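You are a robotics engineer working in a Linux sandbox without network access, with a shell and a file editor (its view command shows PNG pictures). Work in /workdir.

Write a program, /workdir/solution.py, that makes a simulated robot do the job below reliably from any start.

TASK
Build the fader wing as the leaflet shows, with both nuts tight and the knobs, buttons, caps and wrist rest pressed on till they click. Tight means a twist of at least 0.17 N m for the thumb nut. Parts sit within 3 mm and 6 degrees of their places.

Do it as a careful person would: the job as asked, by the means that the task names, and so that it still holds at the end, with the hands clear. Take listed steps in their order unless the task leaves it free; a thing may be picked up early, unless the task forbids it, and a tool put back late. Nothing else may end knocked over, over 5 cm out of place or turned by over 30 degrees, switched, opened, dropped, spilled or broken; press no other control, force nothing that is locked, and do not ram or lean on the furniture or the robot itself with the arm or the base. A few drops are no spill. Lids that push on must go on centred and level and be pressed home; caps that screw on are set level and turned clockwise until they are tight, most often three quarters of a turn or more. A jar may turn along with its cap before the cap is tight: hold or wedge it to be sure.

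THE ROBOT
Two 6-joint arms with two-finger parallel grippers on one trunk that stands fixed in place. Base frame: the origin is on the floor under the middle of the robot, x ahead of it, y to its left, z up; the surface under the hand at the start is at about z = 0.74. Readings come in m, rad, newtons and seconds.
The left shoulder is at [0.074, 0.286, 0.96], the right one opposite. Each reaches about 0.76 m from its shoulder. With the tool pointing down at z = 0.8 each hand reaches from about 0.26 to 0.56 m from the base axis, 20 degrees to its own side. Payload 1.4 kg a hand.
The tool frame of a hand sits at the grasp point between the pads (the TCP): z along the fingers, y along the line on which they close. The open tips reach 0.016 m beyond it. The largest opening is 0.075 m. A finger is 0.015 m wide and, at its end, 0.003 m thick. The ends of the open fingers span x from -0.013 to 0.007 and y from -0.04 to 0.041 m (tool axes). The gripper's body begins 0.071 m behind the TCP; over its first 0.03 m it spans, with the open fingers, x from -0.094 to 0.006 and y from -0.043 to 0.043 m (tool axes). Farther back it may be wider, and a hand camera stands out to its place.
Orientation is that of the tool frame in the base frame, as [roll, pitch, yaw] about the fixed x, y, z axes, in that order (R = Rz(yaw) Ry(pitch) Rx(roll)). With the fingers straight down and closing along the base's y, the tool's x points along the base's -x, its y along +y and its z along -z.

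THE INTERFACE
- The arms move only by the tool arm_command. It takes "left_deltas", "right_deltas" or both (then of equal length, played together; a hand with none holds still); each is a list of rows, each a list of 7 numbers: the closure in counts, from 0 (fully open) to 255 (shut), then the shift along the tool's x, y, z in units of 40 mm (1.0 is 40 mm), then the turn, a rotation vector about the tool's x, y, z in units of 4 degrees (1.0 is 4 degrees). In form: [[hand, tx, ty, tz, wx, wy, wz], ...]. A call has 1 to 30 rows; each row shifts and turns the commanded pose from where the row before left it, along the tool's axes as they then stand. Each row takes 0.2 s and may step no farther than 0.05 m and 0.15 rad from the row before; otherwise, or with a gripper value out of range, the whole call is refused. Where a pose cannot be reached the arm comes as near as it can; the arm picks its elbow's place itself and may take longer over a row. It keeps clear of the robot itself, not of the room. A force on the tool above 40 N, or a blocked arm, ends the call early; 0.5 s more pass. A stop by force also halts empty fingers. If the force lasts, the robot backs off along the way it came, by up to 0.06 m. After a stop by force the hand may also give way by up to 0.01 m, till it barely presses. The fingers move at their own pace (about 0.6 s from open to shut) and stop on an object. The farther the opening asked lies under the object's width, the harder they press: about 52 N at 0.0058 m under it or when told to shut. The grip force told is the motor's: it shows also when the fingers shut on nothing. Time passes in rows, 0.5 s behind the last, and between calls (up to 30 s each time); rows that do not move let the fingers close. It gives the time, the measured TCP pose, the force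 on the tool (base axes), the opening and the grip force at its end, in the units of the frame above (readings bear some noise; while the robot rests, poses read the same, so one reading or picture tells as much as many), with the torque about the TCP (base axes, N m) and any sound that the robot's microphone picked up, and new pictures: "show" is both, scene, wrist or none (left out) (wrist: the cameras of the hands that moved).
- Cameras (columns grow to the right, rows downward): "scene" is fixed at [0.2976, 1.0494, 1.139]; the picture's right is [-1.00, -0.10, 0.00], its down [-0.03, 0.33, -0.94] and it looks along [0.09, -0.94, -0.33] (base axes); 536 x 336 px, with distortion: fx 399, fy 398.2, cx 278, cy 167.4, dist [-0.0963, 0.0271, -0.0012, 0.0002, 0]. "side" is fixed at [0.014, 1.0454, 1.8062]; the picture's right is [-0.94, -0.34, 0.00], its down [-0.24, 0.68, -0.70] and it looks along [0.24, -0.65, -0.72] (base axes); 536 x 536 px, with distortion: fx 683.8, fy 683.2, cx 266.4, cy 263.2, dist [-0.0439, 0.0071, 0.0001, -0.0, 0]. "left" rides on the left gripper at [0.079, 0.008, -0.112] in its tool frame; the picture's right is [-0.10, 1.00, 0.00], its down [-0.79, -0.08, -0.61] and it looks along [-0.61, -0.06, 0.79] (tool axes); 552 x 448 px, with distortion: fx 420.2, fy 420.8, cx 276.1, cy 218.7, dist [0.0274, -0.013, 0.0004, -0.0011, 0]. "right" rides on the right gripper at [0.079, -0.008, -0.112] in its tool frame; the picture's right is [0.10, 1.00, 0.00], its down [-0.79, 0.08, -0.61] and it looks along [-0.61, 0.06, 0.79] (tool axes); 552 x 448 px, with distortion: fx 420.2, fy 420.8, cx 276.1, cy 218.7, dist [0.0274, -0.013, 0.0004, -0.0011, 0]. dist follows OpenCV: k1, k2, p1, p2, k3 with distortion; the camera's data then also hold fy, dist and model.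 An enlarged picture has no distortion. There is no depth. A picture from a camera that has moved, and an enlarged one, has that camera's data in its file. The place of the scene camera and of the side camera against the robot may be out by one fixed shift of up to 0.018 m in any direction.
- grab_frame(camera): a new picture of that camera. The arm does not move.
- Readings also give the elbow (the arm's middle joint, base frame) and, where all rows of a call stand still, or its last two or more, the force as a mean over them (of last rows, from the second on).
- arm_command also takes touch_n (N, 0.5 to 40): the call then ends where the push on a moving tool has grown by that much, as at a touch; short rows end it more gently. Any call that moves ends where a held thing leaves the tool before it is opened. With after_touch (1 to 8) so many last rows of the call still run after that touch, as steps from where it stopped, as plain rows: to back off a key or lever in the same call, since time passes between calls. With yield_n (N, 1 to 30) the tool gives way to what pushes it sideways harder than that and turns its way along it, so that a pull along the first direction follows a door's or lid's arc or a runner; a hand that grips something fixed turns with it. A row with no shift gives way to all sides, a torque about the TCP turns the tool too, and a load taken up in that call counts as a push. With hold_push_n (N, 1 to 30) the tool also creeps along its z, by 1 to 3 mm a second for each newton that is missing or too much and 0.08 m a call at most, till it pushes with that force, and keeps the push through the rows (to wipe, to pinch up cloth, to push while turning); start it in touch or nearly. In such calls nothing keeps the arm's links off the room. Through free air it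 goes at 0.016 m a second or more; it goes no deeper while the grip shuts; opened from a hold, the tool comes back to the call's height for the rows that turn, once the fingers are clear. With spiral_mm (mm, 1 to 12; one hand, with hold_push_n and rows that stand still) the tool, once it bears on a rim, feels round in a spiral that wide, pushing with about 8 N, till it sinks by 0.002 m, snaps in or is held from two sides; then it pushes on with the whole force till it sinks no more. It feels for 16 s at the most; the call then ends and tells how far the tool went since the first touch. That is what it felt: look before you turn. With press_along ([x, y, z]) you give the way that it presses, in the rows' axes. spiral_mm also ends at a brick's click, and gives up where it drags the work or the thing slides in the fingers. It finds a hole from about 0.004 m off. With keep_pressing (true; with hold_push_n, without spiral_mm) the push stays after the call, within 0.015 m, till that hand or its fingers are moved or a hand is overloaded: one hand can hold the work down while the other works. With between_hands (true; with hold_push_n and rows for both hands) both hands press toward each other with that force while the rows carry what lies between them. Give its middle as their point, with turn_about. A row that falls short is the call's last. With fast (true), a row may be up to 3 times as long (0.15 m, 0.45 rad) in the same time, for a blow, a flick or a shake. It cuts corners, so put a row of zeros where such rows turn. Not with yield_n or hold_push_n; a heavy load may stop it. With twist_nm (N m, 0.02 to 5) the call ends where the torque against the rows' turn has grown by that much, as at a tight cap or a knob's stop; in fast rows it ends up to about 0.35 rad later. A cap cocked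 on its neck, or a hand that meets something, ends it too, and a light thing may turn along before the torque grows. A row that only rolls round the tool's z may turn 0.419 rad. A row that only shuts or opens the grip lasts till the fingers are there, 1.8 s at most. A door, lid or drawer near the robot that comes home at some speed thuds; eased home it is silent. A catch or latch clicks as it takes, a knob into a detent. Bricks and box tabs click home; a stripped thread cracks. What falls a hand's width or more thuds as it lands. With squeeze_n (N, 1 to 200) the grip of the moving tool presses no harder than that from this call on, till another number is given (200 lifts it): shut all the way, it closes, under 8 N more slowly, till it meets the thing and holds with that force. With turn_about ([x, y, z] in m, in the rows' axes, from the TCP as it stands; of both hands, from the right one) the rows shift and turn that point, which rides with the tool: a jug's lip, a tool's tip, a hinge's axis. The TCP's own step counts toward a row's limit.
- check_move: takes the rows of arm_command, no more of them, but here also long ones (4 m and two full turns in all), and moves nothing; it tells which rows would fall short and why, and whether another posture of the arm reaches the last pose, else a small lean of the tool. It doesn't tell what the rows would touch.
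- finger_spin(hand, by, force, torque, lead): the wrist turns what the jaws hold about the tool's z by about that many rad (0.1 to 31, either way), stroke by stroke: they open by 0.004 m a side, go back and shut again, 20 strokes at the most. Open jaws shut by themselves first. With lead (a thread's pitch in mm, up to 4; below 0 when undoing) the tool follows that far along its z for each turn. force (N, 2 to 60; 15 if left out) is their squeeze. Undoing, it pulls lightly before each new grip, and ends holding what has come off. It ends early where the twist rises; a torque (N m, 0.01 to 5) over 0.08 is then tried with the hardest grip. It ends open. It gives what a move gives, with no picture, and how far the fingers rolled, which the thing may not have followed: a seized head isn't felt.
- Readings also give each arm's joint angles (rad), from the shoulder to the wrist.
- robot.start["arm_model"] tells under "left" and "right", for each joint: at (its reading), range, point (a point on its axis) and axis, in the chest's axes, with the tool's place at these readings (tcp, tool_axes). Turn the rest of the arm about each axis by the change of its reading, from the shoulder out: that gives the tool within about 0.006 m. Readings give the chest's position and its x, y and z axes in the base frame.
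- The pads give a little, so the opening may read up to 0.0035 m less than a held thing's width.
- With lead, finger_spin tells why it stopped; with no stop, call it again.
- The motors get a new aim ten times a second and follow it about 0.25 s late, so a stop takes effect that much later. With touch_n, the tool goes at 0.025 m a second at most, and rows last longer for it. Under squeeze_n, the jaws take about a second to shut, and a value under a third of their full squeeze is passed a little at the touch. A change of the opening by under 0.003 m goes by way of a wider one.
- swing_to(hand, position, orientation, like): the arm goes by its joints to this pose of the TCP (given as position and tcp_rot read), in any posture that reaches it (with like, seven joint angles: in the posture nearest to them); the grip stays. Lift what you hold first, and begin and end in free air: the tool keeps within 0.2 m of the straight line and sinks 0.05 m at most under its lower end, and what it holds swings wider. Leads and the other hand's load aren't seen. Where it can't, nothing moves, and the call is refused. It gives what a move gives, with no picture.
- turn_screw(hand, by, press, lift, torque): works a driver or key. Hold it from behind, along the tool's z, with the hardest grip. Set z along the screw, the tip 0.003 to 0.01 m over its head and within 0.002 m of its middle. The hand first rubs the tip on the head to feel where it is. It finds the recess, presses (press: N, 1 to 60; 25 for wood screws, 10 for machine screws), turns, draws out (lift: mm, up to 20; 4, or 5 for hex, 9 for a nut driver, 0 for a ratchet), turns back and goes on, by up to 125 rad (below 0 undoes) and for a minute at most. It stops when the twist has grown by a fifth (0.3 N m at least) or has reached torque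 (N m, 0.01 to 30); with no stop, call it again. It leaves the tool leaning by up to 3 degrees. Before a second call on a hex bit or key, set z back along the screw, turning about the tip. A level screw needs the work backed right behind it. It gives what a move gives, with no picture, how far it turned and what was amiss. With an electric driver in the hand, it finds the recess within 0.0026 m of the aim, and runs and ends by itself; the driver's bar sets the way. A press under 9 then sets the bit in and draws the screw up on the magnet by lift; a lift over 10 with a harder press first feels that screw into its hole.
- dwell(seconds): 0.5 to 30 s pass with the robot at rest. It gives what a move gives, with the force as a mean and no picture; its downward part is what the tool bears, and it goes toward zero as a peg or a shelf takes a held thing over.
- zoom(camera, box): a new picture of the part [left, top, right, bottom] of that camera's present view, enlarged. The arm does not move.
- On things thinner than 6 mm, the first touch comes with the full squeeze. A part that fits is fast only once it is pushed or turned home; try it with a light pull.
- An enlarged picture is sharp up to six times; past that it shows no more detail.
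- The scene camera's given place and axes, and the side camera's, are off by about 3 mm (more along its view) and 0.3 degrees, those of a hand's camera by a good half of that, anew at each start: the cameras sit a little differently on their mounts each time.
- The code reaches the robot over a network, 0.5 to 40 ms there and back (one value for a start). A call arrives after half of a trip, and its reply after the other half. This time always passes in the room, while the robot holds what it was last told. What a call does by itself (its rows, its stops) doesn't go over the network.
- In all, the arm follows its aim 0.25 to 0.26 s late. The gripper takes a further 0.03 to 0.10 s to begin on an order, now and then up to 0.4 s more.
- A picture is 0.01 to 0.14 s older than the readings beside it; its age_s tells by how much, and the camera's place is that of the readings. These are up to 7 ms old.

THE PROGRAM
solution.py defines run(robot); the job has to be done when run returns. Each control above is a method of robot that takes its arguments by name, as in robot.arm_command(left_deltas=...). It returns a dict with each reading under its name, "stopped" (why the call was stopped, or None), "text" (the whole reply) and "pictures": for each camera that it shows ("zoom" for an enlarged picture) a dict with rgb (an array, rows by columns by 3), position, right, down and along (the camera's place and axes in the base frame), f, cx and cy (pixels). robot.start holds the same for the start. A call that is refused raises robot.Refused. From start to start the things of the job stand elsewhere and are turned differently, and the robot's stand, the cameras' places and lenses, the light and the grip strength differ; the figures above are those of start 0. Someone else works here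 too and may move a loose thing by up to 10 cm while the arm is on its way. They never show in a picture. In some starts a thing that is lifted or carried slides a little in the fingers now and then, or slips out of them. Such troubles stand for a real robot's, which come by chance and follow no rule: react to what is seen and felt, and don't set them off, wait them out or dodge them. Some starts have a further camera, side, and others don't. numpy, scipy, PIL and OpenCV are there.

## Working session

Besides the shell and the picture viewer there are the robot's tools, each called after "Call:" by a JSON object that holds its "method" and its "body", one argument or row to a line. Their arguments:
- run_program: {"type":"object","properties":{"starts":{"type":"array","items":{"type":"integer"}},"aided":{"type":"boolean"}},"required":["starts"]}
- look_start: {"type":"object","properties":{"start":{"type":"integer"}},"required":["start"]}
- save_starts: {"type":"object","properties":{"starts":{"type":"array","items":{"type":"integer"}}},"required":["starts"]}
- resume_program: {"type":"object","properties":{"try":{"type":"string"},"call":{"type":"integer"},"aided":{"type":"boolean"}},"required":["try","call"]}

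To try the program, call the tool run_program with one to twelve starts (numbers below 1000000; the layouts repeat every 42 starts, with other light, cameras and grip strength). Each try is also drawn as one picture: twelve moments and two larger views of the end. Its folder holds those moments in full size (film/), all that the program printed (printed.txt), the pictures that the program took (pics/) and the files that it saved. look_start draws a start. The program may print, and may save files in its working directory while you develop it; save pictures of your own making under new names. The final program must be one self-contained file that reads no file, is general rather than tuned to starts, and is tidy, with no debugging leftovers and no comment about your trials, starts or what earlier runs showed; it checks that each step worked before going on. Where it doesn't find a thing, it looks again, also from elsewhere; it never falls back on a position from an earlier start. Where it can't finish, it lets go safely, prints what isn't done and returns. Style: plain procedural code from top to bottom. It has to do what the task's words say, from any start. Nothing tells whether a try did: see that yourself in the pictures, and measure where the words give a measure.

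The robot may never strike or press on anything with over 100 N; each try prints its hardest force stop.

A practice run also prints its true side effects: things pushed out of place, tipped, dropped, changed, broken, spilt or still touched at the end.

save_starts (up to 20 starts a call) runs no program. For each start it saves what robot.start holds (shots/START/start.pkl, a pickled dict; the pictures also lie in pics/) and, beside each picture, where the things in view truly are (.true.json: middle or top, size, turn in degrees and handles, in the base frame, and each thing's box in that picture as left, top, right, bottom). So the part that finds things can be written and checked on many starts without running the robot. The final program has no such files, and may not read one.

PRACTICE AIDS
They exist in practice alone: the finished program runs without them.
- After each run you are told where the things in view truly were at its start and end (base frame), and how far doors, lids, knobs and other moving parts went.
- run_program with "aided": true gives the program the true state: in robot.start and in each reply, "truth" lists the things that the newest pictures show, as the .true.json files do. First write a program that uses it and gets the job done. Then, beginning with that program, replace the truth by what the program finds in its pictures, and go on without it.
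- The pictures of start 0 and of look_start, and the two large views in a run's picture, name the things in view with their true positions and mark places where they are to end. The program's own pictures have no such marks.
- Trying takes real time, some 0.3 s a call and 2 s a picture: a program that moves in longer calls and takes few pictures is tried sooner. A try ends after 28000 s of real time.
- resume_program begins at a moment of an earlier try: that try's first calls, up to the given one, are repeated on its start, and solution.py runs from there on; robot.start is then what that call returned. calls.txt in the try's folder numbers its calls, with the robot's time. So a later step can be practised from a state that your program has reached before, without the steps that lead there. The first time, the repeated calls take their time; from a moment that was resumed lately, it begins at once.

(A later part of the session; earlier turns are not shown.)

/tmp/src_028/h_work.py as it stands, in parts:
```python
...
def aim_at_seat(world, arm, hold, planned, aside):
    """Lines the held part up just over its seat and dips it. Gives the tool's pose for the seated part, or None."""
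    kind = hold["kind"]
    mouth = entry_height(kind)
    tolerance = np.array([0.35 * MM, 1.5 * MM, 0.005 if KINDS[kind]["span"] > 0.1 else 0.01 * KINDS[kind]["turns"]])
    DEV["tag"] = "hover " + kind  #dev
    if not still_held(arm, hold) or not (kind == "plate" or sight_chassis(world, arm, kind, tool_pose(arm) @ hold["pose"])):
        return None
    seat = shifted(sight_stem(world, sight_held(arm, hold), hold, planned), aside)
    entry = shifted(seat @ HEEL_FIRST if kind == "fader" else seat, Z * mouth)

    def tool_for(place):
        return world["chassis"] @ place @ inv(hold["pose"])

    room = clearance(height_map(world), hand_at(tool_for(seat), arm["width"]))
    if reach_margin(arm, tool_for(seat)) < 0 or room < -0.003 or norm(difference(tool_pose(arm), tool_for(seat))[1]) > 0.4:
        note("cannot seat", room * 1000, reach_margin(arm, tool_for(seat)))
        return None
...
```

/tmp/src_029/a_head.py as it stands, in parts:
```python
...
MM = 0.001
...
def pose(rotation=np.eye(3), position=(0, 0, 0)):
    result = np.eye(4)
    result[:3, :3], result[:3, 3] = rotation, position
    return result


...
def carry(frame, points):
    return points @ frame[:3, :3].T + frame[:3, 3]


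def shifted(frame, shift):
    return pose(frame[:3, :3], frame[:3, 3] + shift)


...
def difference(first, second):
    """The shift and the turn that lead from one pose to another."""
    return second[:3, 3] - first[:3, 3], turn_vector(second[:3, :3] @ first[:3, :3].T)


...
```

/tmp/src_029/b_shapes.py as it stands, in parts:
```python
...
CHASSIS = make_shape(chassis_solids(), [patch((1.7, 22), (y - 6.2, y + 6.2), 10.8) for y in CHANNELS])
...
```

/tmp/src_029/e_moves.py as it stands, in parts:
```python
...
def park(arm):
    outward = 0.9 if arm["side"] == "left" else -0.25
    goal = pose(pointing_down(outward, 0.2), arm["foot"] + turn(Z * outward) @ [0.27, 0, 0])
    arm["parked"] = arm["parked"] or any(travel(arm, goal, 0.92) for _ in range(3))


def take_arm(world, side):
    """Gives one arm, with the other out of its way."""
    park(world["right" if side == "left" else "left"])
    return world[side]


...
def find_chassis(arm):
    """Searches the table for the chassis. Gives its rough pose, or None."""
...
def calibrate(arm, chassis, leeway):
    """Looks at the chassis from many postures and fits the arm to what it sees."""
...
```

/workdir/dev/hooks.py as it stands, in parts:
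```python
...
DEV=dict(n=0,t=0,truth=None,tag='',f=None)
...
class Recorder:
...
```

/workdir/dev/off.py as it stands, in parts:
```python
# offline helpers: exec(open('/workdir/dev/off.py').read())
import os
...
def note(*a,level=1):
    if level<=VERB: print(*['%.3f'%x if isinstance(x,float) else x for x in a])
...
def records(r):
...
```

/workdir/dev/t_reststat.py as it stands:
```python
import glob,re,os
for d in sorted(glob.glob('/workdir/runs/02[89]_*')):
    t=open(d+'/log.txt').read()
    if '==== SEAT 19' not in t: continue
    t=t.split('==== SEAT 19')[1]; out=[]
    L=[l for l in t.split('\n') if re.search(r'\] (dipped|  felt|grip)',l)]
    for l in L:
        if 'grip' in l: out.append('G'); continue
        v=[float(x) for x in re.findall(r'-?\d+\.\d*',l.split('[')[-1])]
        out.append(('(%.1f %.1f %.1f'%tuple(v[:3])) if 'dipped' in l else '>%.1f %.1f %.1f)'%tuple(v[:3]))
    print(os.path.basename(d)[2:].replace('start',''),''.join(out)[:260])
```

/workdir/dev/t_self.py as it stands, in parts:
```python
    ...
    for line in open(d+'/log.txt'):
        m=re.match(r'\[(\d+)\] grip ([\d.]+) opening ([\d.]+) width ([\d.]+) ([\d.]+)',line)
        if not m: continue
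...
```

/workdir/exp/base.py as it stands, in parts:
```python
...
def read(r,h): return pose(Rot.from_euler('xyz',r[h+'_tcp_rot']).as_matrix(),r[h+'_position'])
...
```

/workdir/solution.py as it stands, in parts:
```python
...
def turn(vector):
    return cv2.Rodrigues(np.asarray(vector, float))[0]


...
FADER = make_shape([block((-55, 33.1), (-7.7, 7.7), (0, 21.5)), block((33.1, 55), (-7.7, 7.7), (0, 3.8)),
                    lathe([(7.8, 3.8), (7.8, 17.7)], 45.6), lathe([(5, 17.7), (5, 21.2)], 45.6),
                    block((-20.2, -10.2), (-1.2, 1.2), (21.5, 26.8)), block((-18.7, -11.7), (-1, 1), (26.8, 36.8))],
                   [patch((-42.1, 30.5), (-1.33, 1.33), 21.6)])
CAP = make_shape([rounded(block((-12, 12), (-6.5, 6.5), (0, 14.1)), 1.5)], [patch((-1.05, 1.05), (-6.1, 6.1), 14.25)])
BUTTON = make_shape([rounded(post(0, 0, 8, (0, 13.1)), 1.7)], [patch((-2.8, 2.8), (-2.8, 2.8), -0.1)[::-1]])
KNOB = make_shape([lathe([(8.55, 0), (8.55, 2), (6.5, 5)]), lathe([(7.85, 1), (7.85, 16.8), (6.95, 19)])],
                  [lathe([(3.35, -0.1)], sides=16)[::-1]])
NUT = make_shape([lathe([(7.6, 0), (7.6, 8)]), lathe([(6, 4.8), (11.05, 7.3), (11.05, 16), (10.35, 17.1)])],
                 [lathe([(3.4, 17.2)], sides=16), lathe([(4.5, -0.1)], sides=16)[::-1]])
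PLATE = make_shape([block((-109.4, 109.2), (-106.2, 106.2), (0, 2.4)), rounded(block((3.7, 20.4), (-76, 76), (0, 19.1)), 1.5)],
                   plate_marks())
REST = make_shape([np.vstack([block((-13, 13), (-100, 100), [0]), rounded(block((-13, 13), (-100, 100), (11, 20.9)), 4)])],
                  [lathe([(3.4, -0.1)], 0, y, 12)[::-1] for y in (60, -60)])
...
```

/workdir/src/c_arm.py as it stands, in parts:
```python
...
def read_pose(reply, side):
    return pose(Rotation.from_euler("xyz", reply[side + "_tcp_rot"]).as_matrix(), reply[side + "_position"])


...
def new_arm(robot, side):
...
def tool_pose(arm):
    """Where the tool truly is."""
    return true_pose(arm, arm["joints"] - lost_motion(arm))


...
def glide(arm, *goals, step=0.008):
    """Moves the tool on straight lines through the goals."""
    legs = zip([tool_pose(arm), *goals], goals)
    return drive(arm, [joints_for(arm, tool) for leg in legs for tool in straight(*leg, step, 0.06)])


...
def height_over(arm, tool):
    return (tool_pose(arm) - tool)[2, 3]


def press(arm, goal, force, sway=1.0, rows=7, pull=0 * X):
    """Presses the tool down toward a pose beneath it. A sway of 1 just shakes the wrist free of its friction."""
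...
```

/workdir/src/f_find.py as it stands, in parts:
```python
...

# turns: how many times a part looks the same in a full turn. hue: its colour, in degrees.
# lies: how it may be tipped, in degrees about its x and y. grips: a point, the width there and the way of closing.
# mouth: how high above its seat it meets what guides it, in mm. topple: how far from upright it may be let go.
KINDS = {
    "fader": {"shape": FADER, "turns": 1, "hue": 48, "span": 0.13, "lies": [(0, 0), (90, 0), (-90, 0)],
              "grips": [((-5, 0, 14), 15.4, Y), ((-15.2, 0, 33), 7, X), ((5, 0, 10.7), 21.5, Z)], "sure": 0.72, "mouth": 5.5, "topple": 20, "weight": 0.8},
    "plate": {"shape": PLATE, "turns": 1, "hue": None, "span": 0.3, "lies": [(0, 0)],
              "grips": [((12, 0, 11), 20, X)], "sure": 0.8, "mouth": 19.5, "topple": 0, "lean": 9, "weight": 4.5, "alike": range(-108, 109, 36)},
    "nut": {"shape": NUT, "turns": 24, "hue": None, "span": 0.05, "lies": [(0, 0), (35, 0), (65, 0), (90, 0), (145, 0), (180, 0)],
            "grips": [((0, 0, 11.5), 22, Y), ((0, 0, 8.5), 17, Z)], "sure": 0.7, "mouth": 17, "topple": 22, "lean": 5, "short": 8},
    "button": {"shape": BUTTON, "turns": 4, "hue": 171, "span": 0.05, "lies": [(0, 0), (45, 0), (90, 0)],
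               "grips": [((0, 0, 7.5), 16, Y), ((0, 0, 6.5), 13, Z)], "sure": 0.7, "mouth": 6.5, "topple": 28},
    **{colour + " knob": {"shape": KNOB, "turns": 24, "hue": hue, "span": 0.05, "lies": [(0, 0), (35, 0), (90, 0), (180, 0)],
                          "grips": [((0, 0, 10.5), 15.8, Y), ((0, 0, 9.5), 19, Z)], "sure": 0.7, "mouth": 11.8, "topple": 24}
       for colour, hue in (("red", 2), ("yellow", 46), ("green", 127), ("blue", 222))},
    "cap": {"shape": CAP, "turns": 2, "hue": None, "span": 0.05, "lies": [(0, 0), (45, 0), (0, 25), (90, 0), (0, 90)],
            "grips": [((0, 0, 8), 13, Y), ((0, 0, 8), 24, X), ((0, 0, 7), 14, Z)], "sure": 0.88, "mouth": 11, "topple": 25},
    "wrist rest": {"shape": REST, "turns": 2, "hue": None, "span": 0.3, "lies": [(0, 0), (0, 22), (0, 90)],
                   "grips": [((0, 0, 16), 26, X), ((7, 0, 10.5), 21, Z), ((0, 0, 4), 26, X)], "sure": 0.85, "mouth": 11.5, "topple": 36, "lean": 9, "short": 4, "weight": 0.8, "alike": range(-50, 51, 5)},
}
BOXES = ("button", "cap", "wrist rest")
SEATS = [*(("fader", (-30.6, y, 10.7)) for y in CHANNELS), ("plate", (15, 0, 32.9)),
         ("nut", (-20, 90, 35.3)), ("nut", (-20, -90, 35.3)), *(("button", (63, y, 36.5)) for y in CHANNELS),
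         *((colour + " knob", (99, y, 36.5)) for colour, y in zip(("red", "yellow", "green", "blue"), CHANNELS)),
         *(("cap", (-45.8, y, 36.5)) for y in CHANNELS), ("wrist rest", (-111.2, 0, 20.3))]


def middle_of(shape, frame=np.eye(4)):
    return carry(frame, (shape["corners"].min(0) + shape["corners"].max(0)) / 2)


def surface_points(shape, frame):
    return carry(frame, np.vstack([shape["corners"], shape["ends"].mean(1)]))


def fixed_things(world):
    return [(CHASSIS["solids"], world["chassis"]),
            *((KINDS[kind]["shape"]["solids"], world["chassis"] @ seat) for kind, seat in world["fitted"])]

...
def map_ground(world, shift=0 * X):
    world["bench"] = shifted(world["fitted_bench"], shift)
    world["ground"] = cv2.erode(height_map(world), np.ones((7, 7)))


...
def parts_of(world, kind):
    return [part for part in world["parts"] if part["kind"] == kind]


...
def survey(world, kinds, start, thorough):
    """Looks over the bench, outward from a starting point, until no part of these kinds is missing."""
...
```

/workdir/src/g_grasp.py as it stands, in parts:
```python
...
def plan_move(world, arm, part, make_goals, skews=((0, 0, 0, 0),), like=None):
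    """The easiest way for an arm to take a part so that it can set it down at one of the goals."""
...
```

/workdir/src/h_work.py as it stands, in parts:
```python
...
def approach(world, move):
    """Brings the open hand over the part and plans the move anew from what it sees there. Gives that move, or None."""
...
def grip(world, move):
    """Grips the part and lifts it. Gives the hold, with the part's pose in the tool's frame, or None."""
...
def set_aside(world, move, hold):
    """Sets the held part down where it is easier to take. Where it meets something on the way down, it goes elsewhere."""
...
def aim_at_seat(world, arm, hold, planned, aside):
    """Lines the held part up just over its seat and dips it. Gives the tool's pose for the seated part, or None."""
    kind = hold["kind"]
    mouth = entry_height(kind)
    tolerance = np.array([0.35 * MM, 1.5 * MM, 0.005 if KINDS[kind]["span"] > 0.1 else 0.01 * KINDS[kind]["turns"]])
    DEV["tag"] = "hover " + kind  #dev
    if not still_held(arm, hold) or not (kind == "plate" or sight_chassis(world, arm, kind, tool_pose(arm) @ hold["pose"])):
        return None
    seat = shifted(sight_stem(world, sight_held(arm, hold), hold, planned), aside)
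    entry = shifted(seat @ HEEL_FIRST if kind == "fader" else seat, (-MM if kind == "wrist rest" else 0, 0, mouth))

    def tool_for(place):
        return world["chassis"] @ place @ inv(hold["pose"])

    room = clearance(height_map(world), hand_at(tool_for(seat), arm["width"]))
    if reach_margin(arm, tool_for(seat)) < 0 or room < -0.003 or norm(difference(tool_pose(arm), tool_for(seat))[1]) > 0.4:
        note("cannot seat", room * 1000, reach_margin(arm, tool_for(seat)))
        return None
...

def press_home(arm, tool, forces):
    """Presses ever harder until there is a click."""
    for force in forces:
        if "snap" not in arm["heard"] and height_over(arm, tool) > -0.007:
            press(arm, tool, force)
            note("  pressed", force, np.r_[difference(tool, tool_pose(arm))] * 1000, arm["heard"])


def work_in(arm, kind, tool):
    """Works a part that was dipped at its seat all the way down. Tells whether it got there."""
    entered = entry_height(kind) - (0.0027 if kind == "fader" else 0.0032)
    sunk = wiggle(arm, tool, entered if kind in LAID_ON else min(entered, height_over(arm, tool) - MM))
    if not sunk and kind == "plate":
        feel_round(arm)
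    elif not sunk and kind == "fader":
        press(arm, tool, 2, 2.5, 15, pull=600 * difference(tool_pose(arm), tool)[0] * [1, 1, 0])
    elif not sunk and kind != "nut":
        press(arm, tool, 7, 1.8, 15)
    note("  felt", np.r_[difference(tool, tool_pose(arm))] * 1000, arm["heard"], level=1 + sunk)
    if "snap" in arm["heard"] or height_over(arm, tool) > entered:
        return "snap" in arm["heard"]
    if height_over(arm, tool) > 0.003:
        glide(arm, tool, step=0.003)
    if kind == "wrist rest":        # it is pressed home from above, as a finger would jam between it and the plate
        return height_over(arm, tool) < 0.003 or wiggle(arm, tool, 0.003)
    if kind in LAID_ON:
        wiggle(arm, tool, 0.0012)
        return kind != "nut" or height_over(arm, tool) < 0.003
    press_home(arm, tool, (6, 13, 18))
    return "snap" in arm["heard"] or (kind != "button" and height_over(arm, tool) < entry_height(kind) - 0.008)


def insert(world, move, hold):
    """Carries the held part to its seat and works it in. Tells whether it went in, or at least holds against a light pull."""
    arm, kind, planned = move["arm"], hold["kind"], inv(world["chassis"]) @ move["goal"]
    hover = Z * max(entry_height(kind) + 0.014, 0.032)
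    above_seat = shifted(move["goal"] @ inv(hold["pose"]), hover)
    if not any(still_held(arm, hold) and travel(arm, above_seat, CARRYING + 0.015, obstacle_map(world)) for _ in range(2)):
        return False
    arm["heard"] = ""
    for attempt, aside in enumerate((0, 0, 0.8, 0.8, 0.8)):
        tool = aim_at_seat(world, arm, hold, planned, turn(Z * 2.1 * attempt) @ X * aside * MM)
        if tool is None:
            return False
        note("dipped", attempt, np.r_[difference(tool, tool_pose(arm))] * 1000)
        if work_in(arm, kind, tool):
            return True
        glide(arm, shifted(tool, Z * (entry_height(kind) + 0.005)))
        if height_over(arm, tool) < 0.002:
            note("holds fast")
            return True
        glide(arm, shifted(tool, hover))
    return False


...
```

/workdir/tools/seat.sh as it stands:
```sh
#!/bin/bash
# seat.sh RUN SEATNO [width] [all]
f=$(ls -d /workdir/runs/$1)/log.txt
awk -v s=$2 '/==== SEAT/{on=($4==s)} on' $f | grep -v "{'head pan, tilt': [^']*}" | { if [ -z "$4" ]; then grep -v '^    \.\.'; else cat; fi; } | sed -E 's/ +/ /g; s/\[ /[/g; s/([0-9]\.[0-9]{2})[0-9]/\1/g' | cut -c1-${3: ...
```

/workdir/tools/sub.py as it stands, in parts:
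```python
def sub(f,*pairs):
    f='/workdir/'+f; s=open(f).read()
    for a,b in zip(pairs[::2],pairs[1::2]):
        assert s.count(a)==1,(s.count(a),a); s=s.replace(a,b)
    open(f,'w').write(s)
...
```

```bash
cd /workdir && python3 - <<'E'
exec(open('tools/sub.py').read())
sub('src/h_work.py',
'''else seat, (-MM if kind == "wrist rest" else 0, 0, mouth))''','''else seat, Z * mouth)''',
'''def press_home(arm, tool, forces):''',
'''def draw_in(arm, tool, height):
    """Sways a long part that rides on something and pulls it toward its seat, till it has sunk to a height over it."""
    for _ in range(3):
        if height_over(arm, tool) > height:
            press(arm, tool, 2, 2.5, 15, pull=600 * difference(tool_pose(arm), tool)[0] * [1, 1, 0])
            note("  drawn", np.r_[difference(tool, tool_pose(arm))] * 1000, arm["heard"])


def press_home(arm, tool, forces):''',
'''    elif not sunk and kind == "fader":
        press(arm, tool, 2, 2.5, 15, pull=600 * difference(tool_pose(arm), tool)[0] * [1, 1, 0])
''','''    elif not sunk and kind in ("fader", "wrist rest"):
        draw_in(arm, shifted(tool, X * MM * (kind == "wrist rest")), entered)
''')
E
cat > dev/x_rest.py <<'E'
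SEATS=SEATS[-1:]
def run(robot):
    robot=Recorder(robot); DEV['tag']='cal'; cv2.setNumThreads(1)
    world={"left": new_arm(robot, "left"), "right": new_arm(robot, "right"), "parts": [], "fitted": [], "misses": [], "assembly": CHASSIS}
    chassis = find_chassis(take_arm(world, "left"))
    world["chassis"] = world["fitted_bench"] = chassis = calibrate(world["left"], chassis, 0.05)
    world["leaflet"] = chassis @ pose(position=(0.213, -0.22, 0)); map_ground(world)
    survey(world,['wrist rest'],carry(chassis,np.array([-.13,.27,0])),False)
    world['parts'].append({'kind':'plate','pose':chassis@pose(position=(.035,.27,0)),'score':1})
    note('==== SEAT 0')
    move=plan_move(world,world['left'],parts_of(world,'wrist rest')[0],seat_goals)
    move=approach(world,move); hold=move and grip(world,move); arm=world['left']
    for k in range(5):
        note('RESULT',insert(world,move,hold))
        glide(arm,shifted(tool_pose(arm),Z*.03),step=.004)
    set_aside(world,move,hold)
    for s in('left','right'): park(world[s])
E
tools/build.sh dev/x_rest.py
```

```text
2031 solution.py
```

Call:
{"method": "run_program", "body": {
  "starts": [64,22,29,65,71]
}}

```text
start 64: the program ran to its end; ended at 318 s after 170 calls; force stops 0; side effects: none; picture: runs/031_start64/film.png
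truly, at the start (base frame, m): fader wing chassis middle [0.39, 0.23, 0.775], turned -90.0 degrees; face plate middle [0.424, 0.5, 0.758], turned -90.0 degrees; motor fader middle [0.538, 0.063, 0.768], turned 177.0 degrees; motor fader middle [0.496, -0.13, 0.768], turned 134.0 degrees; motor fader middle [0.475, -0.055, 0.768], turned -89.0 degrees; motor fader middle [0.35, -0.225, 0.759], turned -179.0 degrees; wrist rest middle [0.224, 0.497, 0.759], turned -75.0 degrees; fader cap middle [0.203, 0.046, 0.747], turned 49.0 degrees; mute button middle [0.543, 0.249, 0.755], turned 92.0 degrees; green knob middle [0.541, 0.196, 0.758], turned -89.0 degrees; mute button middle [0.465, -0.236, 0.746], turned -140.0 degrees; red knob middle [0.303, -0.223, 0.749], turned 62.0 degrees; fader cap middle [0.236, -0.14, 0.756], turned -110.0 degrees; mute button middle [0.338, -0.112, 0.755], turned -173.0 degrees; blue knob middle [0.211, -0.093, 0.748], turned -87.0 degrees; fader cap middle [0.252, -0.197, 0.747], turned 100.0 degrees
truly, at the end (base frame, m): fader wing chassis middle [0.39, 0.23, 0.775], turned -90.0 degrees; face plate middle [0.424, 0.5, 0.758], turned -90.0 degrees; motor fader middle [0.538, 0.063, 0.768], turned 177.0 degrees; motor fader middle [0.496, -0.13, 0.768], turned 134.0 degrees; motor fader middle [0.475, -0.055, 0.768], turned -89.0 degrees; motor fader middle [0.35, -0.225, 0.759], turned -179.0 degrees; wrist rest middle [0.273, 0.49, 0.759], turned -90.0 degrees; fader cap middle [0.203, 0.046, 0.747], turned 49.0 degrees; mute button middle [0.543, 0.249, 0.755], turned 92.0 degrees; green knob middle [0.541, 0.196, 0.758], turned -89.0 degrees; fader cap middle [0.242, 0.249, 0.756], turned -8.0 degrees; mute button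 middle [0.465, -0.236, 0.746], turned -140.0 degrees; red knob middle [0.303, -0.223, 0.749], turned 62.0 degrees; fader cap middle [0.236, -0.14, 0.756], turned -110.0 degrees; mute button middle [0.338, -0.112, 0.755], turned -173.0 degrees; blue knob middle [0.211, -0.093, 0.748], turned -87.0 degrees

start 22: the program ran to its end; ended at 266 s after 156 calls; force stops 0; side effects: none; picture: runs/031_start22/film.png
truly, at the start (base frame, m): fader wing chassis middle [0.39, 0.23, 0.775], turned -90.0 degrees; face plate middle [0.424, 0.5, 0.758], turned -90.0 degrees; motor fader middle [0.538, 0.063, 0.768], turned 177.0 degrees; motor fader middle [0.496, -0.13, 0.768], turned 134.0 degrees; motor fader middle [0.475, -0.055, 0.768], turned -89.0 degrees; motor fader middle [0.35, -0.225, 0.759], turned -179.0 degrees; wrist rest middle [0.224, 0.497, 0.759], turned -75.0 degrees; fader cap middle [0.203, 0.046, 0.747], turned 49.0 degrees; mute button middle [0.543, 0.249, 0.755], turned 92.0 degrees; green knob middle [0.541, 0.196, 0.758], turned -89.0 degrees; fader cap middle [0.242, 0.249, 0.756], turned -8.0 degrees; mute button middle [0.465, -0.236, 0.746], turned -140.0 degrees; red knob middle [0.303, -0.223, 0.749], turned 62.0 degrees; fader cap middle [0.236, -0.14, 0.756], turned -110.0 degrees; mute button middle [0.338, -0.112, 0.755], turned -173.0 degrees; blue knob middle [0.211, -0.093, 0.748], turned -87.0 degrees
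truly, at the end (base frame, m): fader wing chassis middle [0.39, 0.23, 0.775], turned -90.0 degrees; face plate middle [0.424, 0.5, 0.758], turned -90.0 degrees; motor fader middle [0.538, 0.063, 0.768], turned 177.0 degrees; motor fader middle [0.496, -0.13, 0.768], turned 134.0 degrees; motor fader middle [0.475, -0.055, 0.768], turned -89.0 degrees; motor fader middle [0.35, -0.225, 0.759], turned -179.0 degrees; wrist rest middle [0.269, 0.492, 0.759], turned -90.0 degrees; fader cap middle [0.203, 0.046, 0.747], turned 49.0 degrees; mute button middle [0.543, 0.249, 0.755], turned 92.0 degrees; green knob middle [0.541, 0.196, 0.758], turned -89.0 degrees; fader cap middle [0.242, 0.249, 0.756], turned -8.0 degrees; mute button middle [0.465, -0.236, 0.746], turned -140.0 degrees; red knob middle [0.303, -0.223, 0.749], turned 62.0 degrees; fader cap middle [0.236, -0.14, 0.756], turned -110.0 degrees; mute button middle [0.338, -0.112, 0.755], turned -173.0 degrees; blue knob middle [0.211, -0.093, 0.748], turned -87.0 degrees

start 29: the program ran to its end; ended at 321 s after 180 calls; force stops 0; side effects: none; picture: runs/031_start29/film.png
truly, at the start (base frame, m): fader wing chassis middle [0.39, 0.13, 0.775], turned -90.0 degrees; face plate middle [0.424, 0.4, 0.758], turned -90.0 degrees; motor fader middle [0.475, -0.045, 0.768], turned -88.0 degrees; motor fader middle [0.475, -0.1, 0.768], turned -93.0 degrees; motor fader middle [0.475, -0.155, 0.768], turned -89.0 degrees; motor fader middle [0.502, -0.289, 0.765], turned -22.0 degrees; wrist rest middle [0.271, 0.4, 0.759], turned -90.0 degrees; fader cap middle [0.332, -0.288, 0.747], turned -66.0 degrees; mute button middle [0.232, 0.207, 0.755], turned -118.0 degrees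; green knob middle [0.438, -0.348, 0.749], turned -28.0 degrees; fader cap middle [0.656, -0.12, 0.747], turned -141.0 degrees; mute button middle [0.315, -0.326, 0.746], turned 102.0 degrees; red knob middle [0.402, -0.255, 0.758], turned 157.0 degrees; fader cap middle [0.255, -0.26, 0.756], turned 69.0 degrees; mute button middle [0.294, -0.262, 0.755], turned 9.0 degrees; blue knob middle [0.271, -0.202, 0.758], turned 111.0 degrees
truly, at the end (base frame, m): fader wing chassis middle [0.39, 0.13, 0.775], turned -90.0 degrees; face plate middle [0.424, 0.4, 0.758], turned -90.0 degrees; motor fader middle [0.476, -0.045, 0.768], turned -88.0 degrees; motor fader middle [0.475, -0.1, 0.768], turned -93.0 degrees; motor fader middle [0.475, -0.155, 0.768], turned -89.0 degrees; motor fader middle [0.502, -0.289, 0.765], turned -22.0 degrees; wrist rest middle [0.269, 0.385, 0.759], turned -90.0 degrees; fader cap middle [0.332, -0.288, 0.747], turned -66.0 degrees; mute button middle [0.232, 0.207, 0.755], turned -118.0 degrees; green knob middle [0.438, -0.348, 0.749], turned -28.0 degrees; fader cap middle [0.656, -0.12, 0.747], turned -141.0 degrees; mute button middle [0.315, -0.326, 0.746], turned 102.0 degrees; red knob middle [0.402, -0.255, 0.758], turned 157.0 degrees; fader cap middle [0.255, -0.26, 0.756], turned 69.0 degrees; mute button middle [0.294, -0.262, 0.755], turned 9.0 degrees; blue knob middle [0.271, -0.202, 0.758], turned 111.0 degrees

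start 65: the program ran to its end; ended at 901 s after 452 calls; force stops 0; side effects: none; picture: runs/031_start65/film.png
truly, at the start (base frame, m): fader wing chassis middle [0.44, 0.18, 0.775], turned -90.0 degrees; face plate middle [0.475, 0.45, 0.758], turned -90.0 degrees; motor fader middle [0.356, -0.295, 0.759], turned 54.0 degrees; motor fader middle [0.525, -0.05, 0.768], turned -93.0 degrees; motor fader middle [0.525, -0.105, 0.768], turned -89.0 degrees; motor fader middle [0.525, -0.16, 0.768], turned -92.0 degrees; wrist rest middle [0.321, 0.45, 0.759], turned -90.0 degrees; fader cap middle [0.621, -0.171, 0.747], turned 10.0 degrees; mute button middle [0.506, -0.277, 0.746], turned 149.0 degrees; green knob middle [0.363, -0.153, 0.758], turned -152.0 degrees; fader cap middle [0.248, -0.031, 0.747], turned 31.0 degrees; mute button middle [0.287, 0.165, 0.755], turned 91.0 degrees; red knob middle [0.28, 0.085, 0.758], turned -119.0 degrees; fader cap middle [0.575, -0.195, 0.756], turned -67.0 degrees; mute button middle [0.266, -0.089, 0.748], turned -158.0 degrees; blue knob middle [0.471, -0.202, 0.758], turned 83.0 degrees
truly, at the end (base frame, m): fader wing chassis middle [0.441, 0.18, 0.775], turned -90.0 degrees; face plate middle [0.475, 0.45, 0.758], turned -90.0 degrees; motor fader middle [0.356, -0.295, 0.759], turned 54.0 degrees; motor fader middle [0.525, -0.05, 0.768], turned -93.0 degrees; motor fader middle [0.525, -0.105, 0.768], turned -89.0 degrees; motor fader middle [0.525, -0.16, 0.768], turned -92.0 degrees; wrist rest middle [0.32, 0.441, 0.759], turned -90.0 degrees; fader cap middle [0.621, -0.171, 0.747], turned 10.0 degrees; mute button middle [0.506, -0.277, 0.746], turned 149.0 degrees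; green knob middle [0.363, -0.153, 0.758], turned -152.0 degrees; fader cap middle [0.248, -0.031, 0.747], turned 31.0 degrees; mute button middle [0.288, 0.165, 0.755], turned 91.0 degrees; red knob middle [0.281, 0.086, 0.758], turned -119.0 degrees; fader cap middle [0.575, -0.195, 0.756], turned -67.0 degrees; mute button middle [0.266, -0.089, 0.748], turned -158.0 degrees; blue knob middle [0.471, -0.202, 0.758], turned 83.0 degrees

start 71: the program ran to its end; ended at 266 s after 155 calls; force stops 0; side effects: none; picture: runs/031_start71/film.png
truly, at the start (base frame, m): fader wing chassis middle [0.39, 0.13, 0.775], turned -90.0 degrees; face plate middle [0.425, 0.4, 0.758], turned -90.0 degrees; motor fader middle [0.475, -0.045, 0.768], turned -88.0 degrees; motor fader middle [0.475, -0.1, 0.768], turned -93.0 degrees; motor fader middle [0.475, -0.155, 0.768], turned -89.0 degrees; motor fader middle [0.502, -0.289, 0.765], turned -22.0 degrees; wrist rest middle [0.271, 0.4, 0.759], turned -90.0 degrees; fader cap middle [0.332, -0.288, 0.747], turned -66.0 degrees; mute button middle [0.232, 0.207, 0.755], turned -118.0 degrees; green knob middle [0.438, -0.348, 0.749], turned -28.0 degrees; fader cap middle [0.656, -0.12, 0.747], turned -141.0 degrees; mute button middle [0.315, -0.326, 0.746], turned 102.0 degrees; red knob middle [0.402, -0.255, 0.758], turned 157.0 degrees; fader cap middle [0.255, -0.26, 0.756], turned 69.0 degrees; mute button middle [0.294, -0.262, 0.755], turned 9.0 degrees; blue knob middle [0.271, -0.202, 0.758], turned 111.0 degrees
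truly, at the end (base frame, m): fader wing chassis middle [0.39, 0.13, 0.775], turned -90.0 degrees; face plate middle [0.425, 0.4, 0.758], turned -90.0 degrees; motor fader middle [0.476, -0.045, 0.768], turned -88.0 degrees; motor fader middle [0.475, -0.1, 0.768], turned -93.0 degrees; motor fader middle [0.475, -0.155, 0.768], turned -89.0 degrees; motor fader middle [0.502, -0.289, 0.765], turned -22.0 degrees; wrist rest middle [0.27, 0.386, 0.759], turned -89.0 degrees; fader cap middle [0.332, -0.288, 0.747], turned -66.0 degrees; mute button middle [0.232, 0.207, 0.755], turned -118.0 degrees; green knob middle [0.438, -0.348, 0.749], turned -28.0 degrees; fader cap middle [0.656, -0.12, 0.747], turned -141.0 degrees; mute button middle [0.315, -0.326, 0.746], turned 102.0 degrees; red knob middle [0.402, -0.255, 0.758], turned 157.0 degrees; fader cap middle [0.255, -0.26, 0.756], turned 69.0 degrees; mute button middle [0.294, -0.262, 0.755], turned 9.0 degrees; blue knob middle [0.271, -0.202, 0.758], turned 111.0 degrees
```

```bash
cd /workdir; sed -i "s#'/workdir/runs/02\[89\]_\*'#'/workdir/runs/'+__import__('sys').argv[1]+'_*'#; s/'==== SEAT 19'/'==== SEAT '+__import__('sys').argv[2]/g; s/\[:260\]/[:700]/" dev/t_reststat.py; python3 dev/t_reststat.py 031 0; tools/seat.sh 031_start65 0 110 | head -50; grep -h RESULT runs/031_start65/log.txt
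```

```text
1_22 G(-1.4 1.1 6.0>0.4 -1.4 3.1)(-0.4 0.9 5.3>1.5 0.7 4.3)(-0.6 0.3 5.9>0.9 -0.6 4.1)(-0.4 -0.1 5.7>1.5 0.3 3.4)(0.3 -0.5 5.7>1.8 0.6 3.3)
1_29 G(-0.6 0.9 5.0>1.2 1.4 5.2)(-0.7 0.6 5.4>0.8 0.5 5.2)(-0.5 0.5 5.4>2.0 -1.8 3.8)(-1.3 0.2 5.2>0.7 -0.0 4.0)(0.5 0.8 5.4>1.5 -1.9 3.4)(-1.3 0.9 5.4>1.2 -1.4 3.4)(-0.2 -0.4 5.6>1.7 -1.6 1.9)
1_64 G(2.3 -2.0 8.2>3.1 -1.9 3.3)(0.7 -1.1 7.8>2.5 -0.7 3.4)(0.6 -0.6 7.1>2.5 -1.3 2.9)(0.7 -0.2 7.3>2.5 -1.2 3.4)(0.7 1.0 7.1>2.5 -1.1 4.2)
1_65 G(-1.4 0.3 5.2>0.1 0.8 5.5)(-1.1 0.0 5.2>-0.0 -0.1 5.4)(-0.6 0.9 6.2>0.9 1.7 5.6)(0.7 1.3 8.0>0.9 1.9 6.9)(2.4 1.3 9.7>1.0 1.3 6.9)(0.2 1.7 5.9>0.4 0.5 5.1)(-0.7 1.0 4.5>0.1 0.5 4.8)(-0.9 0.6 5.2>0.3 -0.1 5.1)(-1.6 0.5 4.5>-0.4 -0.0 4.6)(-1.0 0.4 4.9>-0.2 -0.2 5.2)(-1.1 0.7 5.1>0.5 0.1 4.6)(-0.6 0.2 6.3>0.4 0.2 5.7)(-0.6 1.5 5.2>0.3 1.9 4.9)(-0.9 -0.1 5.4>-0.0 0.5 5.4)(-0.4 0.5 5.4>-0.0 0.4 5.5)(-0.4 1.2 5.7>2.7 -2.3 4.3)(-1.7 -0.3 4.8>-0.3 0.4 5.1)(-0.4 1.5 5.2>0.6 1.3 5.2)(-0.5 0.3 5.8>0.4 -0.1 5.0)(-1.0 -0.3 4.7>-0.2 0.3 4.7)(-0.6 0.8 5.5>0.3 0.7 5.0)
1_71 G(0.2 1.2 5.8>0.5 -2.6 3.2)(-0.7 0.7 6.0>1.7 -1.3 3.2)(-0.3 0.4 5.7>0.5 -2.6 3.2)(-0.1 0.3 6.1>1.4 -1.9 3.7)(-0.1 0.7 6.4>1.1 -2.3 3.4)
[46] ==== SEAT 0
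[49] locate wrist rest 1.05 [1.3 0.9 0.8 0.1 -0. 1.8] tilt 0 1
[49] sag -0.82
[53] grip 0.99 opening 44.00 width 25.20 26.00
[58] chassis 0.80 [0.4 -0.6 1.1 -0.1 -0.3 -1.2]
[59] held 0.98 [0.6 0.2 -0.3 5.2 -0.4 0.2] width 25.20
[62] chassis 0.75 [-0.1 0.1 0.1 -0.4 -0.8 0.4]
[63] dipped 0 [-1.4 0.3 5.2 8. 23.7 -3.3]
[64] wiggled [-0.5 0.8 5.4 6.2 16.5 3.1] 
[65] wiggled [-0.3 1. 5.3 6.2 16.5 3.3] 
[66] wiggled [-0.5 0.8 5.3 6.2 16.5 5.6] 
[67] drawn [-0.6 1.3 5.2 6. 13.6 8.2] 
[68] drawn [-0.8 1. 5.5 4.7 14.3 7.5] 
[69] drawn [-0.9 0.8 5.5 4.6 13.4 5. ] 
[69] felt [0.1 0.8 5.5 4.6 13.4 5. ] 
[72] chassis 0.82 [-0. 0.5 -0.1 0.4 -0.1 1.5]
[73] held 0.99 [-0.7 -0. -0. 1.2 2.8 -0. ] width 25.20
[78] chassis 0.74 [0.7 1.1 0.1 -0.3 -0.3 3. ]
[81] dipped 1 [-1.1 0. 5.2 8.2 17.1 -2.7]
[82] wiggled [-0.5 -0.2 5.5 7. 13.1 -1.4] 
[83] wiggled [-0.4 0. 5.5 7. 13.1 -1.2] 
[84] wiggled [-0.3 0. 5.6 7. 13.1 -3.5] 
[85] drawn [-1.1 -0.3 5.5 8.2 11.3 -2.4] 
[86] drawn [-1.1 -0.2 5.4 5.4 13.1 -2.2] 
[87] drawn [-1. -0.1 5.4 5.6 10.8 -2.1] 
[87] felt [-0. -0.1 5.4 5.6 10.8 -2.1] 
[90] chassis 0.81 [-0.2 0.2 -0.2 0.4 -0. -0.5]
[91] held 0.99 [-0.3 -0. -0. 1.5 4.7 0.1] width 25.20
[96] chassis 0.75 [0.4 -0.7 0.3 -0.6 -0.6 -1.2]
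[97] dipped 2 [-0.6 0.9 6.2 -5.8 22.3 1. ]
[98] wiggled [2.2 0.9 6.2 -3.2 4.1 4.6] 
[99] wiggled [2. 1.9 6.1 0.2 3.7 6.7] 
[100] wiggled [0.7 2.2 5.6 4.5 7.3 7. ] 
[101] drawn [-0.3 1.7 5.7 0. 6.9 7.5] 
[102] drawn [-0.1 1.7 5.6 1.9 7.6 5.2] 
[103] drawn [-0.1 1.7 5.6 1.9 7.6 5.1] 
[103] felt [0.9 1.7 5.6 1.9 7.6 5.1] 
[106] chassis 0.81 [-0.7 -0.7 -0.3 0.3 0.2 -2.2]
[107] held 0.94 [-0.7 0. -0.4 5.9 13.6 2.2] width 25.20
[110] chassis 0.74 [0.9 1.4 0.1 -0.5 -0.2 3.3]
[121] dipped 3 [0.7 1.3 8. -15.5 21.7 2. ]
[122] wiggled [1. 2.2 7.2 -2.2 11. 6.2] 
[123] wiggled [1.1 2.3 7.1 0.2 9.6 6.3] 
[124] wiggled [1.3 2.8 6.9 0.2 9.6 5.1] 
[125] drawn [0.1 1.8 6.8 -2.7 8.6 3.2] 
[126] drawn [0. 2.4 6.5 -2.7 10.5 3.1] 
[127] drawn [-0.1 1.9 6.9 -2.7 8.6 3.3] 
[127] felt [0.9 1.9 6.9 -2.7 8.6 3.3] 
[130] chassis 0.80 [-0.7 -1. -0. 0.4 0. -3.1]
[131] held 0.99 [0. -0.1 0.1 1.5 2.8 -1.7] width 25.20
[154] RESULT False
[250] RESULT False
[335] RESULT False
[350] RESULT True
[438] RESULT False
```

```bash
cd /workdir && grep -n "^REST" -A2 src/b_shapes.py; grep -n "^def rounded" -A12 src/b_shapes.py; cat > dev/t_reststat2.py <<'E'
exec(open('/workdir/dev/off.py').read())
import re
np.set_printoptions(precision=1,suppress=True,linewidth=200)
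for d in sorted(glob.glob('/workdir/runs/02[6789]_*')+glob.glob('/workdir/runs/031_*')):
    t=open(d+'/log.txt').read(); key='==== SEAT 0' if '031_' in d else '==== SEAT 19'
    if key not in t: continue
    L=[l for l in t.split(key)[1].split('\n') if '  felt' in l]
    if not L: continue
    l=L[-1]; n=int(re.search(r'\[(\d+)\]',l)[1]); v=np.array([float(x) for x in re.findall(r'-?\d+\.\d*',l.split('[')[-1])])
    C={e['n']:e for e in records(d) if e['kind']=='call'}; T=read_pose(C[n]['r'],'left')
    print(os.path.basename(d)[1:].replace('start',''),'%+d'%round(T[1,0]),'%d,%d'%tuple(T[:2,3]*100),v[:3],end=' | ')
E
python3 dev/t_reststat2.py; python3 dev/show.py 3 0.8 031_65:49,59,62
```

```text
121:REST = make_shape([np.vstack([block((-13, 13), (-100, 100), [0]), rounded(block((-13, 13), (-100, 100), (11, 20.9)), 4)])],
122-                  [lathe([(3.4, -0.1)], 0, y, 12)[::-1] for y in (60, -60)])
123-
20:def rounded(corners, radius):
21-    angles = np.radians([0, 30, 60, 90])
22-    ball = np.array([[np.cos(a) * np.cos(b), np.sin(a) * np.cos(b), np.sin(b)] for a in angles for b in angles])
23-    return np.vstack([corner + np.sign(corner - corners.mean(0)) * radius * (ball - 1) for corner in corners])
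24-
25-
26-def patch(xs, ys, z):
27-    """A rectangle drawn on a surface that faces up."""
28-    return block(xs, ys, [z])[[0, 2, 3, 1]]
29-
30-
31-def make_shape(solids, marks=()):
32-    """Lists the edges and the faces of convex solids, and the edges of flat marks drawn on them."""
26_13 +1 32,27 [ 1.8 -0.9  0.8] | 26_46 +1 33,17 [ 0.6 -3.3  0.5] | 26_48 +1 33,27 [ 1.9 -1.3  0.3] | 26_52 +1 27,17 [ 1.  -1.6 -0.5] | 26_56 +1 32,18 [1.2 0.6 0.2] | 27_103 +1 32,16 [ 0.   0.5 -1.1] | 27_47 +1 32,26 [ 0.1 -1.4 -0.1] | 27_58 +1 32,11 [ 0.9 -2.5  0.9] | 27_86 +1 27,17 [-0.1 -1.5 -0.4] | 27_88 +1 33,16 [0.2 0.3 0.2] | 27_90 +1 33,26 [-0.6  0.3  0.1] | 27_92 +1 28,16 [-0.9 -0.9  0.8] | 27_93 +1 32,21 [ 0.7 -1.1  0.1] | 27_95 +1 32,16 [ 0.8 -1.9  0.3] | 27_96 +1 26,11 [-0.5 -1.4 -0.5] | 27_98 +1 32,17 [ 0.8 -0.6 -0.8] | 28_21 +1 27,20 [ 1.  -0.8  2.2] | 28_22 +1 27,21 [ 0.2 -0.1  2.8] | 28_23 +1 33,16 [ 2.1 -2.3  2.6] | 28_24 +1 32,11 [-0.5 -1.1  1. ] | 28_25 +1 32,26 [-0.  -1.5  2.1] | 28_26 +1 32,26 [ 0.3 -1.3  2.2] | 28_27 +1 32,21 [ 1.4 -0.1  1.9] | 28_28 +1 32,26 [-0.5 -0.1  1.2] | 28_29 +1 27,11 [ 2.2 -1.1  3. ] | 28_59 +1 27,20 [-0.2  0.5  2.4] | 28_93 +1 33,21 [ 0.3 -0.8  1.8] | 29_20 +1 28,12 [ 1.8 -0.4  2.8] | 29_29 +1 27,11 [ 1.6 -0.8  3.6] | 29_62 +1 28,12 [ 1.2 -0.9  3.3] | 29_63 +1 27,20 [-1.3 -0.8  1.8] | 29_64 +1 27,21 [ 2.1 -3.2  4.1] | 29_65 +1 33,16 [ 1.6 -1.2  3.4] | 29_66 +1 32,11 [ 0.5 -1.4  4. ] | 29_67 +1 32,26 [ 0.3 -0.2  3.1] | 29_68 +1 32,26 [-0.5 -0.8  2.1] | 29_69 +1 32,21 [0.8 0.3 2.6] | 29_71 +1 27,11 [ 0.9 -1.9  3.3] | 31_22 +1 27,21 [1.8 0.6 3.3] | 31_29 +1 27,11 [ 1.7 -1.6  1.9] | 31_64 +1 27,21 [ 2.5 -1.1  4.2] | 31_65 +1 32,17 [0.3 0.7 5. ] | 31_71 +1 27,11 [ 1.1 -2.3  3.4] | 
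```

View /workdir/view/a.png

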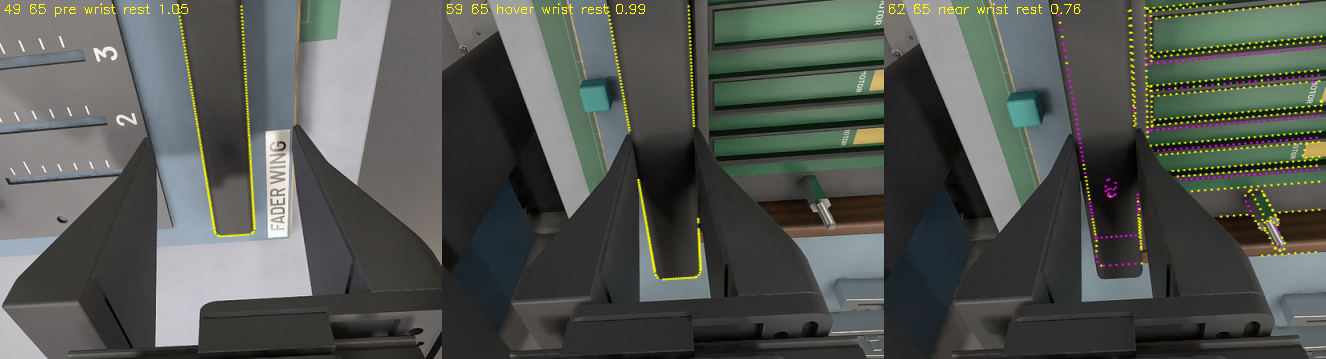

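```bash
cd /workdir && python3 - <<'E'
exec(open('tools/sub.py').read())
import re
s=open('src/f_find.py').read()
a=s.index('# turns: how many'); b=s.index('BOXES =')
s=s[:a]+'''# turns: how many times a part looks the same in a full turn. hue: its colour, in degrees.
# span: the width of a view of it, in m. sure: the score above which a fit of it is trusted.
# lies: how it may be tipped, in degrees about its x and y. topple: how far from upright it may be let go.
# grips: a point, the width there and the way of closing. lean: how far the hand may lean at the seat.
# mouth: how high above its seat it meets what guides it. short: how far above its seat it is let go.
# alike: shifts along itself at which it looks the same. aim: the allowance for its rounded edges, seen at a slant.
KINDS = {
    "fader": {
        "shape": FADER, "turns": 1, "hue": 48, "span": 0.13, "sure": 0.72, "mouth": 5.5, "topple": 20, "weight": 0.8,
        "lies": [(0, 0), (90, 0), (-90, 0)],
        "grips": [((-5, 0, 14), 15.4, Y), ((-15.2, 0, 33), 7, X), ((5, 0, 10.7), 21.5, Z)]},
    "plate": {
        "shape": PLATE, "turns": 1, "hue": None, "span": 0.3, "sure": 0.8, "mouth": 19.5, "topple": 0, "weight": 4.5,
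        "lies": [(0, 0)], "alike": range(-108, 109, 36), "lean": 9,
        "grips": [((12, 0, 11), 20, X)]},
    "nut": {
        "shape": NUT, "turns": 24, "hue": None, "span": 0.05, "sure": 0.7, "mouth": 17, "topple": 22,
        "lies": [(0, 0), (35, 0), (65, 0), (90, 0), (145, 0), (180, 0)], "lean": 5, "short": 8,
        "grips": [((0, 0, 11.5), 22, Y), ((0, 0, 8.5), 17, Z)]},
    "button": {
        "shape": BUTTON, "turns": 4, "hue": 171, "span": 0.05, "sure": 0.7, "mouth": 6.5, "topple": 28,
        "lies": [(0, 0), (45, 0), (90, 0)],
        "grips": [((0, 0, 7.5), 16, Y), ((0, 0, 6.5), 13, Z)]},
    **{colour + " knob": {
        "shape": KNOB, "turns": 24, "hue": hue, "span": 0.05, "sure": 0.7, "mouth": 11.8, "topple": 24,
        "lies": [(0, 0), (35, 0), (90, 0), (180, 0)],
        "grips": [((0, 0, 10.5), 15.8, Y), ((0, 0, 9.5), 19, Z)]}
       for colour, hue in (("red", 2), ("yellow", 46), ("green", 127), ("blue", 222))},
    "cap": {
        "shape": CAP, "turns": 2, "hue": None, "span": 0.05, "sure": 0.88, "mouth": 11, "topple": 25,
        "lies": [(0, 0), (45, 0), (0, 25), (90, 0), (0, 90)],
        "grips": [((0, 0, 8), 13, Y), ((0, 0, 8), 24, X), ((0, 0, 7), 14, Z)]},
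    "wrist rest": {
        "shape": REST, "turns": 2, "hue": None, "span": 0.3, "sure": 0.85, "mouth": 11.5, "topple": 36, "weight": 0.8,
        "lies": [(0, 0), (0, 22), (0, 90)], "alike": range(-50, 51, 5), "lean": 9, "short": 4, "aim": (0.5, -1.2, 0),
        "grips": [((0, 0, 16), 26, X), ((7, 0, 10.5), 21, Z), ((0, 0, 4), 26, X)]},
}
'''+s[b:]
open('src/f_find.py','w').write(s)
sub('src/h_work.py',
'''draw_in(arm, shifted(tool, X * MM * (kind == "wrist rest")), entered)''','''draw_in(arm, tool, entered)''',
'''    for attempt, aside in enumerate((0, 0, 0.8, 0.8, 0.8)):
        tool = aim_at_seat(world, arm, hold, planned, turn(Z * 2.1 * attempt) @ X * aside * MM)
''','''    for attempt, radius in enumerate((0, 0, 1.6, 1.6, 1.6) if kind == "wrist rest" else (0, 0, 0.8, 0.8, 0.8)):
        aside = turn(Z * 2.1 * attempt) @ X * radius + KINDS[kind].get("aim", 0)
        tool = aim_at_seat(world, arm, hold, planned, aside * MM)
''')
E
tools/build.sh final; awk 'length>120' solution.py | wc -l; awk 'length>130{print NR": "length}' solution.py | tr '\n' ' '; grep -n "DEV\|keep(\|note(\|dev" solution.py | head; sed -n 1,82p solution.py; cat > tools/lint.py <<'E'
import ast,builtins,sys
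t=ast.parse(open('/workdir/solution.py').read())
top=set(); 
for n in t.body:
    if isinstance(n,ast.FunctionDef): top.add(n.name)
    elif isinstance(n,(ast.Import,ast.ImportFrom)): top|={(a.asname or a.name) for a in n.names}
    elif isinstance(n,ast.Assign): top|={x.id for g in n.targets for x in ast.walk(g) if isinstance(x,ast.Name)}
used={x.id for x in ast.walk(t) if isinstance(x,ast.Name) and isinstance(x.ctx,ast.Load)}
print('unused top',top-used)
for f in t.body:
    if isinstance(f,ast.FunctionDef):
        st={x.id for x in ast.walk(f) if isinstance(x,ast.Name) and isinstance(x.ctx,ast.Store)}|{x.arg for x in ast.walk(f) if isinstance(x,ast.arg)}|{x.name for x in ast.walk(f) if isinstance(x,ast.FunctionDef) and x is not f}|{x.name for x in ast.walk(f) if isinstance(x,ast.ExceptHandler)}
        ld={x.id for x in ast.walk(f) if isinstance(x,ast.Name) and isinstance(x.ctx,ast.Load)}
        if st-ld-{'_'}: print(f.name,'unused',st-ld-{'_'})
        if ld-st-top-set(dir(builtins)): print(f.name,'UNDEFINED',ld-st-top-set(dir(builtins)))
        if st&top: print(f.name,'shadows',st&top)
E
python3 tools/lint.py
```

```text
1945 solution.py
39
898: 135 1006: 132 1232: 132 1450: 135 1681: 132 """Builds the fader wing with two soft arms and their hand cameras.

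Poses are 4 x 4 matrices in the base frame, in metres; the shapes of things are given in millimetres.
"""
import contextlib
import functools
import itertools

import cv2
import numpy as np
from scipy.optimize import least_squares
from scipy.spatial import ConvexHull
from scipy.spatial.transform import Rotation

MM = 0.001
DEGREE = np.pi / 180
X, Y, Z = np.eye(3)
inv = np.linalg.inv
norm = np.linalg.norm


# ---------------------------------------------------------------- geometry

def pose(rotation=np.eye(3), position=(0, 0, 0)):
    result = np.eye(4)
    result[:3, :3], result[:3, 3] = rotation, position
    return result


def turn(vector):
    return cv2.Rodrigues(np.asarray(vector, float))[0]


def turn_vector(rotation):
    return Rotation.from_matrix(rotation).as_rotvec()


def unit(vectors):
    return vectors / (norm(vectors, axis=-1, keepdims=True) + 1e-12)


def swing_between(first, second):
    """The shortest turn that takes one direction to another."""
    axis = np.cross(first, second)
    return unit(axis) * np.arctan2(norm(axis), first @ second)


def carry(frame, points):
    return points @ frame[:3, :3].T + frame[:3, 3]


def shifted(frame, shift):
    return pose(frame[:3, :3], frame[:3, 3] + shift)


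def turned(frame, vector, pivot):
    rotation = turn(vector)
    return pose(rotation, pivot - rotation @ pivot) @ frame


def difference(first, second):
    """The shift and the turn that lead from one pose to another."""
    return second[:3, 3] - first[:3, 3], turn_vector(second[:3, :3] @ first[:3, :3].T)


def straight(first, second, step, angle=0.1):
    """Evenly spaced poses after the first, up to the second."""
    shift, vector = difference(first, second)
    count = int(max(norm(shift) / step, norm(vector) / angle)) + 1
    return [pose(turn(vector * share) @ first[:3, :3], first[:3, 3] + shift * share)
            for share in np.arange(1, count + 1) / count]


def heading(vector):
    return np.arctan2(vector[1], vector[0])


def pointing_down(yaw, pitch=0.0, roll=0.0):
    """Tool axes with the camera looking toward yaw; pitch lowers the camera's side of the hand."""
    return turn(Z * yaw) @ turn(Y * (np.pi - pitch)) @ turn(X * roll)


unused top {'run'}
seat_goals unused {'obstacles', 'part', 'arm'}
```

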